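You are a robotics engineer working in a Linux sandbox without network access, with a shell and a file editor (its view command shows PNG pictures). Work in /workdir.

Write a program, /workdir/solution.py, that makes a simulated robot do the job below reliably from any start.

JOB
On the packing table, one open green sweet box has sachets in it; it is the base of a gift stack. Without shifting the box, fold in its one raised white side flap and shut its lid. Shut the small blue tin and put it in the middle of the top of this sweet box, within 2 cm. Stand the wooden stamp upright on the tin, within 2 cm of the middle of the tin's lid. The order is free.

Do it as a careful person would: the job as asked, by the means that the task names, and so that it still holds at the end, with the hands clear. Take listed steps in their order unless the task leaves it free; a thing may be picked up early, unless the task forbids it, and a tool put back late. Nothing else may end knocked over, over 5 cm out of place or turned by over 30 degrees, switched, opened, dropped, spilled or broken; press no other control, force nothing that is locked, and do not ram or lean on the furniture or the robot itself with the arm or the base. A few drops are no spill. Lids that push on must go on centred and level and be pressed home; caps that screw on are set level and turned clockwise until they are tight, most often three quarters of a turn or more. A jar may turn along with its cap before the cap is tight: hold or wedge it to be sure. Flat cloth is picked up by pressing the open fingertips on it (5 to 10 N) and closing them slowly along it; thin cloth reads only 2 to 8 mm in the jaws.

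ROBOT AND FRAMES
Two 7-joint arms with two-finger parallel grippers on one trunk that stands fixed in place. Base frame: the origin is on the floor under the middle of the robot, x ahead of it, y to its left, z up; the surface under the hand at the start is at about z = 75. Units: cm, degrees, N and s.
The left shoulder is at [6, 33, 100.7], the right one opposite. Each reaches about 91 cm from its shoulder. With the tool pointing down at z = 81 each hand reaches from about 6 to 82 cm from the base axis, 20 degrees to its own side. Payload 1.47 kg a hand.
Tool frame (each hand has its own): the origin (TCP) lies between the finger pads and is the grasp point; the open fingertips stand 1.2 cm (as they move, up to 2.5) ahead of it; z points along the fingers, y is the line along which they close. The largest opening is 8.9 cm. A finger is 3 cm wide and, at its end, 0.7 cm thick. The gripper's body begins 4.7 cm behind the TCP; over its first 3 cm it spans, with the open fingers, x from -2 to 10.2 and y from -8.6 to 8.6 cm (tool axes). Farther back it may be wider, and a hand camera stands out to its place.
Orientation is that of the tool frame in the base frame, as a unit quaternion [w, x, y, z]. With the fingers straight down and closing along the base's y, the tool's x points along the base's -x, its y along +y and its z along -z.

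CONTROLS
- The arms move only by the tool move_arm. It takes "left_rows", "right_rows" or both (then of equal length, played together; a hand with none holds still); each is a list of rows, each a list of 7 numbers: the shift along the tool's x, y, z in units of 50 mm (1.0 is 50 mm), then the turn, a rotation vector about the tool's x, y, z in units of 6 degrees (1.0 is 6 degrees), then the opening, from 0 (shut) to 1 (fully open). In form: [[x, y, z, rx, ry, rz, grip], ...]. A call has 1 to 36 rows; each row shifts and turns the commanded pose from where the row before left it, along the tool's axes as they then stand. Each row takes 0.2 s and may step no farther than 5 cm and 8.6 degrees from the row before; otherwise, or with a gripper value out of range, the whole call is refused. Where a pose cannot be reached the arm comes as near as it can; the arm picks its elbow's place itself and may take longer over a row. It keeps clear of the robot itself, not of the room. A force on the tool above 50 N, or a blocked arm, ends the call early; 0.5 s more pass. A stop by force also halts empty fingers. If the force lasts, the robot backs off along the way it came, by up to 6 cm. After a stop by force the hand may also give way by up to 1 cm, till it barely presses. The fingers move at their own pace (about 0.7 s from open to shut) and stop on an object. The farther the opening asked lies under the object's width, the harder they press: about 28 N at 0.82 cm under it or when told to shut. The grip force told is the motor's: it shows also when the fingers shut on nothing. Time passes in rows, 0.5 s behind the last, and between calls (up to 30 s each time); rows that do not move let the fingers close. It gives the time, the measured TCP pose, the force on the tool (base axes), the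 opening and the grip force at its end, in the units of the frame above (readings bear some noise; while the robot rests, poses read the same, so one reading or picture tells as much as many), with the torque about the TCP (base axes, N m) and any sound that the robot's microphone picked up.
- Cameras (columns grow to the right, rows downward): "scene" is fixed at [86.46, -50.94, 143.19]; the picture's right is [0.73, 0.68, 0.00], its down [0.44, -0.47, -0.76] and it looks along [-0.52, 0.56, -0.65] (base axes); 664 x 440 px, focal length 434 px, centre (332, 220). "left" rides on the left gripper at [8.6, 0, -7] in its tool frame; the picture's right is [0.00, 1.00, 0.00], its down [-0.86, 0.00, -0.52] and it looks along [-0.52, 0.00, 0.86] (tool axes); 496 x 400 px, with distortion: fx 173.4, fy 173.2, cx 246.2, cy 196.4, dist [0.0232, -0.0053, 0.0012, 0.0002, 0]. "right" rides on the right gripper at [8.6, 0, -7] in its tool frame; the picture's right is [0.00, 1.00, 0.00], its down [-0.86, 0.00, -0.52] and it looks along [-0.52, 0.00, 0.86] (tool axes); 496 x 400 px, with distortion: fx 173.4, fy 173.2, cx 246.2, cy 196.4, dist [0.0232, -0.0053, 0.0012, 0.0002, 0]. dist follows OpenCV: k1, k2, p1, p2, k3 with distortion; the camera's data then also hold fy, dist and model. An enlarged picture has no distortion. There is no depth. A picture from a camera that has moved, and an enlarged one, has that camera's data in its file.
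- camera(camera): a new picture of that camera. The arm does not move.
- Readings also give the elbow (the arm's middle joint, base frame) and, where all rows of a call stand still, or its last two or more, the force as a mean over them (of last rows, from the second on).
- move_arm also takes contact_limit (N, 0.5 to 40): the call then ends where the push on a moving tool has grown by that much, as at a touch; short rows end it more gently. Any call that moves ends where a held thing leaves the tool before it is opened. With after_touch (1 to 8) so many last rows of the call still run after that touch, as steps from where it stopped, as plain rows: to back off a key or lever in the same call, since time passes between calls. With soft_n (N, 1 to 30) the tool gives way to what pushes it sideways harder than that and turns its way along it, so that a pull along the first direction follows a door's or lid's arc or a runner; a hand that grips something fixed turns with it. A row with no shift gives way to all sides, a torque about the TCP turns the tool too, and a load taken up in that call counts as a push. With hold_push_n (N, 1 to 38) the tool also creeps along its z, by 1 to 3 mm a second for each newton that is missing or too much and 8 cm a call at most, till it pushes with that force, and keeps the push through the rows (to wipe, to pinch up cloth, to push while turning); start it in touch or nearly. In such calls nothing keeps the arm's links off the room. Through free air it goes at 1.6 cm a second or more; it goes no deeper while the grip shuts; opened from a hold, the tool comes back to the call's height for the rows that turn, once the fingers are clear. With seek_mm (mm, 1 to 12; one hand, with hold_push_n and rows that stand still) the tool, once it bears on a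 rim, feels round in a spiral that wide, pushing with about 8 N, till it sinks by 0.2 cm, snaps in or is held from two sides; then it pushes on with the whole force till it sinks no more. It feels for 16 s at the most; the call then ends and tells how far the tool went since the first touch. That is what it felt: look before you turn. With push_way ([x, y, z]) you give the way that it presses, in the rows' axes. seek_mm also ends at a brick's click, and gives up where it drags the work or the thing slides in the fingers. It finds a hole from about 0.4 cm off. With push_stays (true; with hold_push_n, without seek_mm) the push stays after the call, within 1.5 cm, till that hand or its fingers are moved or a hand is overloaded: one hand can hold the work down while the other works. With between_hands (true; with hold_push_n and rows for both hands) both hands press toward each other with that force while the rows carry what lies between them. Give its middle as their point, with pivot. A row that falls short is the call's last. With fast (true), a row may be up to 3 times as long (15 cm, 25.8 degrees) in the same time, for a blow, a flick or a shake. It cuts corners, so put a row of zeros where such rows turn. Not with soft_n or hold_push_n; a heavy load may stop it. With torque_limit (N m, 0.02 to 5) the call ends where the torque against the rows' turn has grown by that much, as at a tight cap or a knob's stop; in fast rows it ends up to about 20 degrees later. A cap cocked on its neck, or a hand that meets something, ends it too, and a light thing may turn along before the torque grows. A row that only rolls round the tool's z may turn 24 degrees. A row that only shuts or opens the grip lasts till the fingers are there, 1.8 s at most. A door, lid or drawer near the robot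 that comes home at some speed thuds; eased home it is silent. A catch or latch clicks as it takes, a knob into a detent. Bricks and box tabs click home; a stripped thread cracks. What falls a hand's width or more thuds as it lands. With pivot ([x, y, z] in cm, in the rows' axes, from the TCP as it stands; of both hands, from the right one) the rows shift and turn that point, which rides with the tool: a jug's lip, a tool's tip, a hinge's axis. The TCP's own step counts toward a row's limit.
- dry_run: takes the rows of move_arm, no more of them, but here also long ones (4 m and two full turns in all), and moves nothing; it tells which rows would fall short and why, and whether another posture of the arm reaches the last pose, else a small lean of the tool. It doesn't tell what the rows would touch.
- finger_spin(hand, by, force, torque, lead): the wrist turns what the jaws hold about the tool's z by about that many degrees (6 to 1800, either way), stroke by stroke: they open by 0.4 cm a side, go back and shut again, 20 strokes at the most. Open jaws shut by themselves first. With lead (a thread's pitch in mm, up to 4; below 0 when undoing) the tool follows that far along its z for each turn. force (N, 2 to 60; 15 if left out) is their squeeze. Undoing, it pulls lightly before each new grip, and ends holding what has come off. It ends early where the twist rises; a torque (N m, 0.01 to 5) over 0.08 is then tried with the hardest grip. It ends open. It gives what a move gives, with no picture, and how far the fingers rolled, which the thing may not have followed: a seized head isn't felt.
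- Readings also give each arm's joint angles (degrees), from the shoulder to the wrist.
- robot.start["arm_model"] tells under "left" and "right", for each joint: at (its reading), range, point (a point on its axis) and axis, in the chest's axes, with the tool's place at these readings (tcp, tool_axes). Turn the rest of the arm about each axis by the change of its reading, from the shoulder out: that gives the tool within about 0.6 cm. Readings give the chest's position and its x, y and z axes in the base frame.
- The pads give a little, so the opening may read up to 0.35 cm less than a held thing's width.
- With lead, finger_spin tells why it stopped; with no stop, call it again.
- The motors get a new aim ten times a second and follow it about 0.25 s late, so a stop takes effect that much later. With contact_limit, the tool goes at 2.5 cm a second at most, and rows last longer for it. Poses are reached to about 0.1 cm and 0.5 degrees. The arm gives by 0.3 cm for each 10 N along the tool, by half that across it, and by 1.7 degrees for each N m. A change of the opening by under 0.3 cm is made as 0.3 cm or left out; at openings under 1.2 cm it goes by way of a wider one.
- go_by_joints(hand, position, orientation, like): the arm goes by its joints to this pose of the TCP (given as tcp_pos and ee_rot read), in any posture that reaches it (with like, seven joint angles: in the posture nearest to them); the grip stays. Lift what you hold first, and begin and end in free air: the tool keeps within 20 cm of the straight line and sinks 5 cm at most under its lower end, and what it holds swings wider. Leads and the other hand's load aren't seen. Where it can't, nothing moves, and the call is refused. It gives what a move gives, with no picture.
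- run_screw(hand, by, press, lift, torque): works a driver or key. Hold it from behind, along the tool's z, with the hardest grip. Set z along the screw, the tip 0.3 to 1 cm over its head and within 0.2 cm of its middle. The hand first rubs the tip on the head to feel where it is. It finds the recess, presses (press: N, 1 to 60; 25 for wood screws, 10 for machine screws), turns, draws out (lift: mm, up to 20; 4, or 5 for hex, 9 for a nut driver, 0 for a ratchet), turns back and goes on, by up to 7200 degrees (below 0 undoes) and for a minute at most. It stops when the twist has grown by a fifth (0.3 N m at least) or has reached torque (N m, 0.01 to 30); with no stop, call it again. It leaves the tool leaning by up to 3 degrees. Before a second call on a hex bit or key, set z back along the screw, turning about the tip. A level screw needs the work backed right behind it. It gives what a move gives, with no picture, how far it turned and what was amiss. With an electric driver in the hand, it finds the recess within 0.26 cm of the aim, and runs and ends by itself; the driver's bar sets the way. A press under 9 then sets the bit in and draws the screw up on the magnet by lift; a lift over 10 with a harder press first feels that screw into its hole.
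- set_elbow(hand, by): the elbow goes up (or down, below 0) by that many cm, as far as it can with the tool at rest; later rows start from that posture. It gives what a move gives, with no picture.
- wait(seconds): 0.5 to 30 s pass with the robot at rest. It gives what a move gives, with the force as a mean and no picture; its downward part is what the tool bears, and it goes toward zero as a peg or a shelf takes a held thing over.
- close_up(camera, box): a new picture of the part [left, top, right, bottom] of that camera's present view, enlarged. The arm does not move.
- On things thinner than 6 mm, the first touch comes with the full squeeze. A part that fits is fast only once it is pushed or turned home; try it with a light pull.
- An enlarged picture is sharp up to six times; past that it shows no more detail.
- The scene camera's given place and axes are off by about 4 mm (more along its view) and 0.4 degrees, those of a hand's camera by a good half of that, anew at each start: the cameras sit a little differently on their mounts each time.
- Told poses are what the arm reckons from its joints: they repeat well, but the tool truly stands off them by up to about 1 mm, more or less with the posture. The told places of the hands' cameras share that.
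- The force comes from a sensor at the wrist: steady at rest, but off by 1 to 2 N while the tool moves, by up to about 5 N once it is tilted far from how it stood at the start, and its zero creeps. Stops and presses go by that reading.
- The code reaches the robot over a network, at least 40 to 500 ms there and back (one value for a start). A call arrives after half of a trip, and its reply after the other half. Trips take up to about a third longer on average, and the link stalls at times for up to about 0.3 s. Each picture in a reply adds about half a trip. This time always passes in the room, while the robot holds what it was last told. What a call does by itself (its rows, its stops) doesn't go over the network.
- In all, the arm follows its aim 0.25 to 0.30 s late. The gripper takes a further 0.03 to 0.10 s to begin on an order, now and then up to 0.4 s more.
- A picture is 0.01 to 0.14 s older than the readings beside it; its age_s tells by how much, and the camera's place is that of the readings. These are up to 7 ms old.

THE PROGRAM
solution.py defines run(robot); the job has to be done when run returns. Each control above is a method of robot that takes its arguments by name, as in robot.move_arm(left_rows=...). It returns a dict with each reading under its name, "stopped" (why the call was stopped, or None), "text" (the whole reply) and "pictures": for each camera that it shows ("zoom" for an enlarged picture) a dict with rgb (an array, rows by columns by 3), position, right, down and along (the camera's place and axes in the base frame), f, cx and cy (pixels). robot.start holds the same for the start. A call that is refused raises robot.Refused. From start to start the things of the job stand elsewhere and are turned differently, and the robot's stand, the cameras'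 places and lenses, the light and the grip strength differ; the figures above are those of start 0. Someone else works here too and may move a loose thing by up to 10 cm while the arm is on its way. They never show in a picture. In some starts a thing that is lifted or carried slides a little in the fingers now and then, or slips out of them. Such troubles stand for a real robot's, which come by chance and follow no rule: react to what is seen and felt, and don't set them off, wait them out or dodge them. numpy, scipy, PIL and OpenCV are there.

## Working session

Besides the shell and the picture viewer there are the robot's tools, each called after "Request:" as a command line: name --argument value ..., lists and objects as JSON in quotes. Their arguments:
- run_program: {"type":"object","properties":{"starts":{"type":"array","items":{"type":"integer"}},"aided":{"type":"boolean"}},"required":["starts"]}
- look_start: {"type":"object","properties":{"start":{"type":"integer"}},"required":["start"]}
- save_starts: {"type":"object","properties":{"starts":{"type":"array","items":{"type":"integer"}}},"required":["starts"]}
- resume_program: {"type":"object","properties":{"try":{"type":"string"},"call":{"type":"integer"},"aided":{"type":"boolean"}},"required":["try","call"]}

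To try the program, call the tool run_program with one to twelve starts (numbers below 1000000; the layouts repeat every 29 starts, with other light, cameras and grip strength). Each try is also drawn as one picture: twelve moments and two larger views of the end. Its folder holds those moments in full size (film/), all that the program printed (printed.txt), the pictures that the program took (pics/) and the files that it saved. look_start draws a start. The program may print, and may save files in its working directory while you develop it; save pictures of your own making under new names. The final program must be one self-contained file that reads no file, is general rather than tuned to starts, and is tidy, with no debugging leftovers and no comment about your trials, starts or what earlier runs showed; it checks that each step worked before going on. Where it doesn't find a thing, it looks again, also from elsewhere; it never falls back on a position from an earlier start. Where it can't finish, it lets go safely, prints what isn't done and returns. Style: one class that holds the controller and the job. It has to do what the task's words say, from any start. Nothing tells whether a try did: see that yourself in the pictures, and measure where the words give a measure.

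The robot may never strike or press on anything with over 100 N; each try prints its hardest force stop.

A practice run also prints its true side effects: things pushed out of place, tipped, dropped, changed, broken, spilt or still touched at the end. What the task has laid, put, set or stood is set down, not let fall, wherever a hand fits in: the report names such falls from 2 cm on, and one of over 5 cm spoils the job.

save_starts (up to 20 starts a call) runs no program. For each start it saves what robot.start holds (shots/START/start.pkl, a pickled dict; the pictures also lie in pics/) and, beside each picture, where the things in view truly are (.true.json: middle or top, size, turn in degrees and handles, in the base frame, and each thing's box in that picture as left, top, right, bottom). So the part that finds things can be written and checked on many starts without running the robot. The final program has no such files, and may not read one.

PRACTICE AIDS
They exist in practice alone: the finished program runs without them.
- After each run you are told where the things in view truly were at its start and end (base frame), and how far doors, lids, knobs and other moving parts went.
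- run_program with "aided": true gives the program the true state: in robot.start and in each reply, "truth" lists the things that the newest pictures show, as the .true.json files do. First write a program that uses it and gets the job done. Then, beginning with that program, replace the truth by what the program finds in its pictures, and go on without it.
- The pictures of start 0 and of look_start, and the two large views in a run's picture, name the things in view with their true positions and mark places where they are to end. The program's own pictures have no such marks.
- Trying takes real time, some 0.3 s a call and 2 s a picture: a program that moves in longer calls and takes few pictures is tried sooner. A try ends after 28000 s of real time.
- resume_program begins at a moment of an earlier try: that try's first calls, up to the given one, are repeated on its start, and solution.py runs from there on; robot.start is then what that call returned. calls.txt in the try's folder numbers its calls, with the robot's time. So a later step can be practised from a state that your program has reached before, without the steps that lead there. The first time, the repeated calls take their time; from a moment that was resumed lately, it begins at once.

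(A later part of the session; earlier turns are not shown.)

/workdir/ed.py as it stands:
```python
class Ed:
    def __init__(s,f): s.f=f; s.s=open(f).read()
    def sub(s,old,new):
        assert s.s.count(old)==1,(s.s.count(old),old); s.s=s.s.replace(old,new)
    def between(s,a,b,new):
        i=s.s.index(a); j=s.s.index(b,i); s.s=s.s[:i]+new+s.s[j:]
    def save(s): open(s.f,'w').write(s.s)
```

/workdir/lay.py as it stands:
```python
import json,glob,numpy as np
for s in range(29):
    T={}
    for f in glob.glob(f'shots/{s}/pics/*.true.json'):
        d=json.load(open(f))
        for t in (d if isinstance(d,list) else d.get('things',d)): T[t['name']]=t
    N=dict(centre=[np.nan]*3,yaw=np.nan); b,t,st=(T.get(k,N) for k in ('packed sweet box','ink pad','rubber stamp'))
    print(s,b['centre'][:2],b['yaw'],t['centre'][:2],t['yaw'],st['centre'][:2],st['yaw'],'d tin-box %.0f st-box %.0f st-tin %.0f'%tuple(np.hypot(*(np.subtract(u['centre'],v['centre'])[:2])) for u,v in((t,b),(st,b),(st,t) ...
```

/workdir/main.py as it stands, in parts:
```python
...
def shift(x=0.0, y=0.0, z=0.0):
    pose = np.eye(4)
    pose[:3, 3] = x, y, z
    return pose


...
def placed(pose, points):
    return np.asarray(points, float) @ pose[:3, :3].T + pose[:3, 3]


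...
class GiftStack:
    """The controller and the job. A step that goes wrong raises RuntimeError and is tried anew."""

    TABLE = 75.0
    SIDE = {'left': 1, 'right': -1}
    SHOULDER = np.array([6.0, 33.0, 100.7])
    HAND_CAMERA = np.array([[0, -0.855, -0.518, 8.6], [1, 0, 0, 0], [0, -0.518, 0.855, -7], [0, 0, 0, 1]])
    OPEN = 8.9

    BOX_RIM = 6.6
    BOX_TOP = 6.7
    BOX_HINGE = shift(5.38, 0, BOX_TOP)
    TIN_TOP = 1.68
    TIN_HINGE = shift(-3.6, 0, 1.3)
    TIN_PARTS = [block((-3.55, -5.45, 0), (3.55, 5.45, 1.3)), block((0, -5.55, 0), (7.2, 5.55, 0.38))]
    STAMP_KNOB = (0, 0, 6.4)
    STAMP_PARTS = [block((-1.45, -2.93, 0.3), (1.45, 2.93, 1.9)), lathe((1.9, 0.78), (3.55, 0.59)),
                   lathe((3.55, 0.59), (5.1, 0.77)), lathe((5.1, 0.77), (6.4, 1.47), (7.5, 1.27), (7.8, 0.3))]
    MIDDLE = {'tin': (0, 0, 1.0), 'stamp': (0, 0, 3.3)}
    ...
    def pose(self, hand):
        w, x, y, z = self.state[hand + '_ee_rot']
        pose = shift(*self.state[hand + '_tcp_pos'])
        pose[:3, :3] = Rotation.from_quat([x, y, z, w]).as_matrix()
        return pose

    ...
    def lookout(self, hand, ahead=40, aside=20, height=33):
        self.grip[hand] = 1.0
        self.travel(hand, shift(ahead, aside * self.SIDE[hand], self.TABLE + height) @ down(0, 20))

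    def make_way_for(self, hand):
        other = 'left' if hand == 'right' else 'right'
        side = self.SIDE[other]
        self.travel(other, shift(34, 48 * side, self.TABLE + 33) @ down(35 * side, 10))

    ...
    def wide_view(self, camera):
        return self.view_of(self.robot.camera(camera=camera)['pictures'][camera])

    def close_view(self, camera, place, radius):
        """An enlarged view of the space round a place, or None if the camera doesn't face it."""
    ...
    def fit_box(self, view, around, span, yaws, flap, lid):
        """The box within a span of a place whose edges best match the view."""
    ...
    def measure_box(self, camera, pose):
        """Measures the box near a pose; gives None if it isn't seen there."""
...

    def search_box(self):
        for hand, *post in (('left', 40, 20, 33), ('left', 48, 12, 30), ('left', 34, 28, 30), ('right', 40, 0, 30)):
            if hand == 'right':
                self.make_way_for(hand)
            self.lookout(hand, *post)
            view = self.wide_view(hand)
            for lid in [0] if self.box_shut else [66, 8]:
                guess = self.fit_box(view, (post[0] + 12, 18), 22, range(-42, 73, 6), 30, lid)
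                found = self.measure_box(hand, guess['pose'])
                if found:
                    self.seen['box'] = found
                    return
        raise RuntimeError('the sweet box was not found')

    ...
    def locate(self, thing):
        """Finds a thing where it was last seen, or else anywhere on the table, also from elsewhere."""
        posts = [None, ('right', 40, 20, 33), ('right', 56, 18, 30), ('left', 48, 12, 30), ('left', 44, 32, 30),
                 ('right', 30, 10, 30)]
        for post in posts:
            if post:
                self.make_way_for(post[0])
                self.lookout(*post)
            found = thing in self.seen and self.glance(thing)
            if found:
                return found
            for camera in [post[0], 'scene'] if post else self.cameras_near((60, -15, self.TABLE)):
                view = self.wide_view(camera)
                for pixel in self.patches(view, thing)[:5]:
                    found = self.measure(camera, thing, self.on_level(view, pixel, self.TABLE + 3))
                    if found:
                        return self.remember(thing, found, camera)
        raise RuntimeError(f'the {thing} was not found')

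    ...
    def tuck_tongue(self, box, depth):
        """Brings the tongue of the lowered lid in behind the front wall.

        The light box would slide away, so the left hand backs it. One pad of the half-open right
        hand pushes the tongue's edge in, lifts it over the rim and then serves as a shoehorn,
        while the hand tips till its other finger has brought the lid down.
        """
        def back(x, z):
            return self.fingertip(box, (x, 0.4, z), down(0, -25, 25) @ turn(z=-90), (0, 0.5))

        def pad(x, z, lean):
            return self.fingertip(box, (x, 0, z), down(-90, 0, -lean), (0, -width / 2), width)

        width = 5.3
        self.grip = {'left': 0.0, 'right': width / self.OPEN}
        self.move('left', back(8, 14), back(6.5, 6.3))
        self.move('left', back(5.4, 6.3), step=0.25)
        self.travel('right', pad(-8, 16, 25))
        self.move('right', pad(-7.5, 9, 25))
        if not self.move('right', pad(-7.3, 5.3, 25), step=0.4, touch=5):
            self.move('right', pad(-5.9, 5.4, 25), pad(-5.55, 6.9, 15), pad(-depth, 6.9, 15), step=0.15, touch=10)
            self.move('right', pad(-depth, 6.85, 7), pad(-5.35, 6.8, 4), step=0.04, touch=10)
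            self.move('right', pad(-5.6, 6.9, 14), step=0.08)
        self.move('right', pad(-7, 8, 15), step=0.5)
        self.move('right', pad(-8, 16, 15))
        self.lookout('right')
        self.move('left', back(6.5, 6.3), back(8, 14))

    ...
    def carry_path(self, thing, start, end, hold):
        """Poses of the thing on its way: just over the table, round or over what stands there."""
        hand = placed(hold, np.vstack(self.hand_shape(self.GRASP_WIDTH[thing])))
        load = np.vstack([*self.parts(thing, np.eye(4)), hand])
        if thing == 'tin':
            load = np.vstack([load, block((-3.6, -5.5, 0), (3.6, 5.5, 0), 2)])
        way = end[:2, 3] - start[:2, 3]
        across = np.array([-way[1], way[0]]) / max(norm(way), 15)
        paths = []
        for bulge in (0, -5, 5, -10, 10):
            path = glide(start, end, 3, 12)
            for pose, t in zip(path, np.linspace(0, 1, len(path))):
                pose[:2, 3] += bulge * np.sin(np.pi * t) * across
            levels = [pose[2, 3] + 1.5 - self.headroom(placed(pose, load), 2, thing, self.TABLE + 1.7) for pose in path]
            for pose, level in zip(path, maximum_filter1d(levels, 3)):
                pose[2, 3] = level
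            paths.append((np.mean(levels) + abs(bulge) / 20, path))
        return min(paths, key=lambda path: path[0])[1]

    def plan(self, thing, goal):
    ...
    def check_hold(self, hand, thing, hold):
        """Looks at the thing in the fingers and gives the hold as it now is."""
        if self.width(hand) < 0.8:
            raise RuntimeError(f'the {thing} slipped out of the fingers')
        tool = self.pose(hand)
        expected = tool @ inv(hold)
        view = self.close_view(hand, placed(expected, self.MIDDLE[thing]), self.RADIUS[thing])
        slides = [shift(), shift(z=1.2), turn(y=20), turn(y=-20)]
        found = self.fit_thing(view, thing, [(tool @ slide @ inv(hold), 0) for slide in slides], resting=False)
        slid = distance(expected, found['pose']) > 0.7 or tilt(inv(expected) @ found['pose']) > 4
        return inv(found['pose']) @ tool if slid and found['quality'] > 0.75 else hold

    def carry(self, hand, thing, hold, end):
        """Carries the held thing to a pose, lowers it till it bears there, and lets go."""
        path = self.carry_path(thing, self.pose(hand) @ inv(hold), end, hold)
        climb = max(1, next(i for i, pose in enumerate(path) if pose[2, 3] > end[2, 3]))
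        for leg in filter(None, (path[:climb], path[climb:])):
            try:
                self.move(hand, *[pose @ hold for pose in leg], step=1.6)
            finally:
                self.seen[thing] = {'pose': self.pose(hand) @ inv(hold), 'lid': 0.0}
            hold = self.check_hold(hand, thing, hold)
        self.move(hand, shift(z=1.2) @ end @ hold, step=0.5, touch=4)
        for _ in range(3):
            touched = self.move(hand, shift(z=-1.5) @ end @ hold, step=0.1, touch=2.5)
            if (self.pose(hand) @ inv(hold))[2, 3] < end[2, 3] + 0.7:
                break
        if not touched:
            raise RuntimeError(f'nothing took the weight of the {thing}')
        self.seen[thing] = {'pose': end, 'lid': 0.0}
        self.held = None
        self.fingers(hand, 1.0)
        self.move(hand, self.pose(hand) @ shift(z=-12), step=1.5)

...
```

View /workdir/runs/020_start47/film.png

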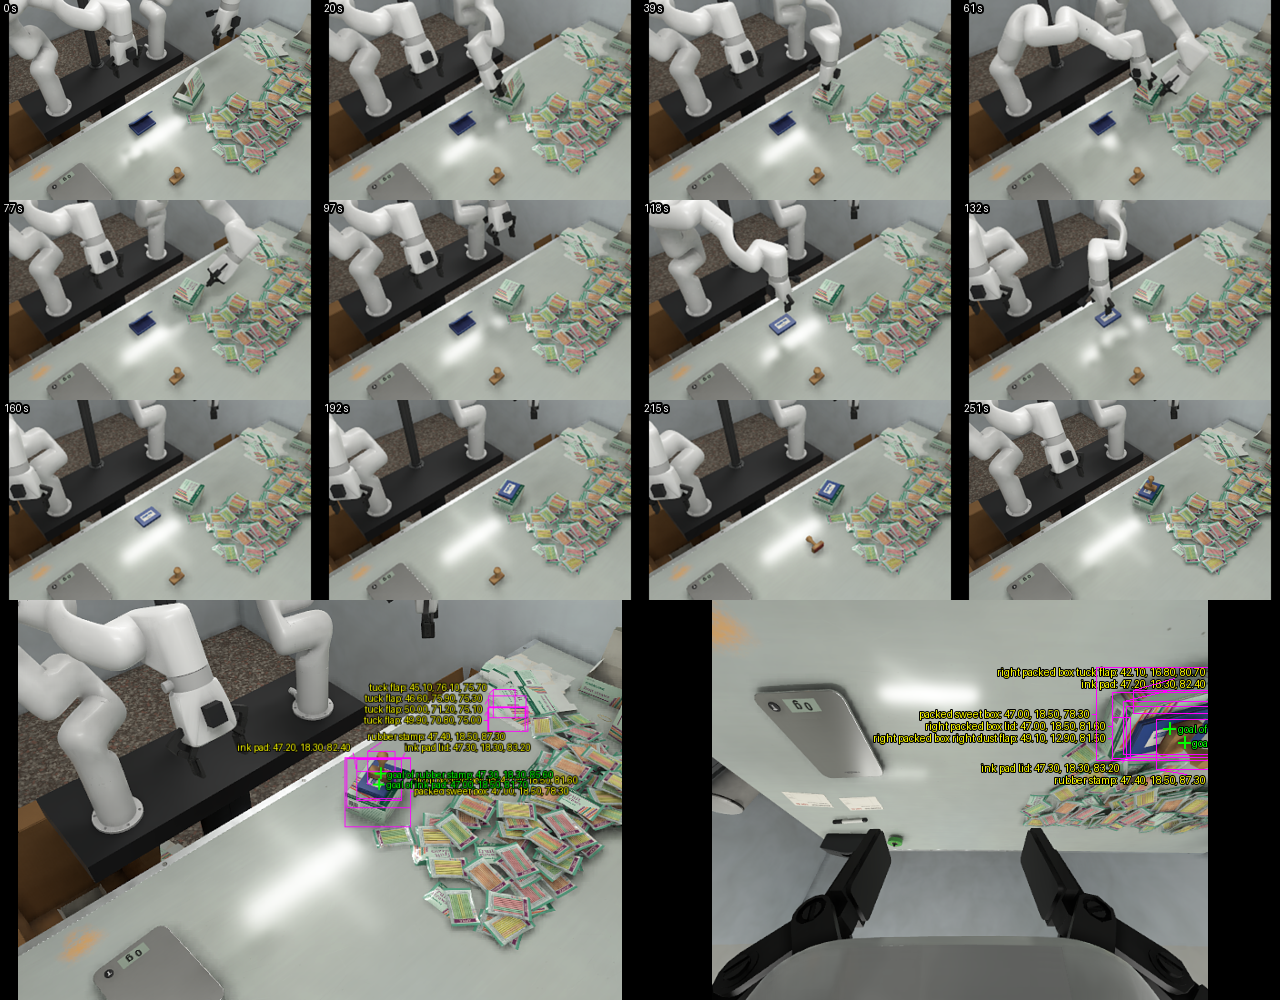

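```bash
cd /workdir && python3 - <<'E'
from ed import Ed
e=Ed('main.py')
e.sub('''        """Poses of the thing on its way: just over the table, round or over what stands there."""
''','''        """Poses of the thing on its way: just over the table, round or over what stands there.

        The way bends to the robot's side, where the table is free, but not out to the table's edge.
        """
''')
e.sub('''        paths = []
        for bulge in (0, -5, 5, -10, 10):''','''        nearest = min(start[0, 3], end[0, 3]) - 1
        paths = []
        for bulge in (0, -5, 5, -10, 10):''')
e.sub('''                pose[:2, 3] += bulge * np.sin(np.pi * t) * across
''','''                pose[:2, 3] += bulge * np.sin(np.pi * t) * across
                pose[0, 3] = max(pose[0, 3], nearest)
''')
e.sub('''            paths.append((np.mean(levels) + abs(bulge) / 20, path))
        return min(paths, key=lambda path: path[0])[1]
''','''            paths.append(path)
        return min(paths, key=lambda path: np.mean([pose[2, 3] + pose[0, 3] / 8 for pose in path]))
''')
e.sub('''        climb = max(1, next(i for i, pose in enumerate(path) if pose[2, 3] > end[2, 3]))
''','''        climb = max(1, np.argmax([pose[2, 3] > end[2, 3] for pose in path]))
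''')
e.sub('''        view = self.close_view(hand, placed(expected, self.MIDDLE[thing]), self.RADIUS[thing])
''','''        view = self.close_view(hand, placed(expected, self.MIDDLE[thing]), self.RADIUS[thing]) or self.wide_view(hand)
''')
e.between('''    def search_box(self):''','''                found = self.measure_box(hand, guess['pose'])''','''    def search_box(self):
        for hand, *post in self.POSTS:
            if post[1] < 20:
                self.make_way_for(hand)
            self.lookout(hand, *post)
            view = self.wide_view(hand)
            for lid in [0] if self.box_shut else [66, 8]:
                guess = self.fit_box(view, self.pose(hand)[:2, 3] + (12, 0), 22, range(-42, 73, 6), 30, lid)
''')
e.between('''        posts = [None, ('right', 40, 20, 33)''','''            if post:''','''        for post in [None] + self.POSTS[3:] + self.POSTS[:3]:
''')
e.sub('''    OPEN = 8.9
''','''    OPEN = 8.9
    POSTS = [('left', 40, 20, 33), ('left', 48, 12, 30), ('left', 40, 32, 30),
             ('right', 40, 20, 33), ('right', 56, 18, 30), ('right', 32, 6, 30)]
''')
# centre the box's play between backstop and pad
e.sub('''        width = 5.3
        self.grip''','''        width, box = 5.3, box @ shift(0.15)
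        self.grip''')
e.save()
E
awk 'length>120{print FILENAME": "FNR}' main.py; python3 -m pyflakes main.py 2>&1 | head; sed -n '/def search_box/,/def inspect_box/p;/def locate/,/def remember/p' main.py; python3 lay.py | head -35
```

```text
python3.13: No module named pyflakes
    def search_box(self):
        for hand, *post in self.POSTS:
            if post[1] < 20:
                self.make_way_for(hand)
            self.lookout(hand, *post)
            view = self.wide_view(hand)
            for lid in [0] if self.box_shut else [66, 8]:
                guess = self.fit_box(view, self.pose(hand)[:2, 3] + (12, 0), 22, range(-42, 73, 6), 30, lid)
                found = self.measure_box(hand, guess['pose'])
                if found:
                    self.seen['box'] = found
                    return
        raise RuntimeError('the sweet box was not found')

    def inspect_box(self):
    def locate(self, thing):
        """Finds a thing where it was last seen, or else anywhere on the table, also from elsewhere."""
        for post in [None] + self.POSTS[3:] + self.POSTS[:3]:
            if post:
                self.make_way_for(post[0])
                self.lookout(*post)
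            found = thing in self.seen and self.glance(thing)
            if found:
                return found
            for camera in [post[0], 'scene'] if post else self.cameras_near((60, -15, self.TABLE)):
                view = self.wide_view(camera)
                for pixel in self.patches(view, thing)[:5]:
                    found = self.measure(camera, thing, self.on_level(view, pixel, self.TABLE + 3))
                    if found:
                        return self.remember(thing, found, camera)
        raise RuntimeError(f'the {thing} was not found')

    def remember(self, thing, found, camera):
0 [51.4, 16.8] -71.0 [48.2, -11.3] 89.0 [71.9, -17.3] -91.0 d tin-box 28 st-box 40 st-tin 24
1 [53.8, 16.3] -75.0 [48.9, -11.9] 86.0 [68.9, -33.2] -94.0 d tin-box 29 st-box 52 st-tin 29
2 [52.5, 22.0] -66.0 [52.8, -2.8] 95.0 [69.6, -27.0] -85.0 d tin-box 25 st-box 52 st-tin 29
3 [56.1, 17.4] -71.0 [53.0, -7.0] 89.0 [77.9, -17.2] -91.0 d tin-box 25 st-box 41 st-tin 27
4 [55.3, 13.9] -75.0 [51.3, -11.0] 85.0 [79.8, -25.0] -95.0 d tin-box 25 st-box 46 st-tin 32
5 [50.7, 17.3] -68.0 [49.0, -9.3] 92.0 [71.7, -33.8] -88.0 d tin-box 27 st-box 55 st-tin 33
6 [54.9, 10.6] -73.0 [50.7, -15.8] 87.0 [68.1, -23.8] -93.0 d tin-box 27 st-box 37 st-tin 19
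7 [nan, nan] nan [54.3, -11.9] 88.0 [72.3, -26.0] -92.0 d tin-box nan st-box nan st-tin 23
8 [57.4, 17.9] -69.0 [55.2, -10.6] 91.0 [91.8, -24.4] -89.0 d tin-box 29 st-box 55 st-tin 39
9 [50.4, 19.0] -68.0 [49.1, -10.2] 92.0 [87.6, -6.0] -88.0 d tin-box 29 st-box 45 st-tin 39
10 [49.1, 17.3] -69.0 [46.9, -7.9] 92.0 [79.5, -19.5] -88.0 d tin-box 25 st-box 48 st-tin 35
11 [57.0, 16.6] -73.0 [53.3, -7.7] 88.0 [73.6, -17.2] -92.0 d tin-box 25 st-box 38 st-tin 22
12 [51.0, 13.0] -73.0 [47.3, -11.6] 88.0 [59.9, -2.3] -92.0 d tin-box 25 st-box 18 st-tin 16
13 [58.8, 13.8] -76.0 [52.4, -11.7] 84.0 [66.2, -13.3] -96.0 d tin-box 26 st-box 28 st-tin 14
14 [49.2, 18.8] -68.0 [47.7, -5.6] 93.0 [73.3, 0.6] -87.0 d tin-box 24 st-box 30 st-tin 26
15 [53.2, 15.7] -66.0 [51.8, -9.4] 94.0 [82.5, -7.4] -86.0 d tin-box 25 st-box 37 st-tin 31
16 [43.0, 14.5] -72.0 [39.5, -14.3] 89.0 [72.7, -7.0] -91.0 d tin-box 29 st-box 37 st-tin 34
17 [52.9, 17.7] -66.0 [52.2, -10.6] 94.0 [88.1, -9.0] -86.0 d tin-box 28 st-box 44 st-tin 36
18 [47.0, 18.5] -72.0 [43.9, -9.5] 89.0 [74.4, -17.0] -91.0 d tin-box 28 st-box 45 st-tin 31
19 [48.1, 22.6] -68.0 [46.4, -2.7] 93.0 [59.5, -19.0] -87.0 d tin-box 25 st-box 43 st-tin 21
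20 [54.8, 20.9] -71.0 [52.6, -7.0] 89.0 [59.5, -14.3] -91.0 d tin-box 28 st-box 36 st-tin 10
21 [51.9, 18.6] -73.0 [48.6, -6.0] 87.0 [78.6, -25.5] -93.0 d tin-box 25 st-box 52 st-tin 36
22 [56.9, 13.0] -70.0 [55.0, -15.2] 91.0 [81.9, -29.5] -89.0 d tin-box 28 st-box 49 st-tin 30
23 [42.0, 10.4] -64.0 [41.8, -14.8] 97.0 [85.7, -12.5] -83.0 d tin-box 25 st-box 49 st-tin 44
24 [51.8, 15.2] -75.0 [46.9, -10.2] 85.0 [86.4, -8.7] -95.0 d tin-box 26 st-box 42 st-tin 40
25 [58.0, 14.9] -70.0 [55.3, -13.0] 90.0 [82.0, -5.5] -90.0 d tin-box 28 st-box 31 st-tin 28
26 [49.1, 16.9] -71.0 [46.0, -12.0] 90.0 [54.2, -0.7] -90.0 d tin-box 29 st-box 18 st-tin 14
27 [47.8, 26.1] -65.0 [46.9, 0.9] 96.0 [83.3, 8.7] -84.0 d tin-box 25 st-box 40 st-tin 37
28 [49.4, 22.8] -65.0 [48.9, -1.4] 95.0 [56.7, -22.4] -85.0 d tin-box 24 st-box 46 st-tin 22
```

```bash
cd /workdir && python3 - <<'E'
from ed import Ed
e=Ed('main.py')
e.sub('''        for hand, *post in self.POSTS:
            if post[1] < 20:
                self.make_way_for(hand)
            self.lookout(hand, *post)
''','''        for hand, ahead, aside, height in self.POSTS:
            if aside < 20:
                self.make_way_for(hand)
            self.lookout(hand, ahead, aside, height)
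''')
e.save()
E
cat main.py dev.py > solution.py
```

```text
(no output)
```

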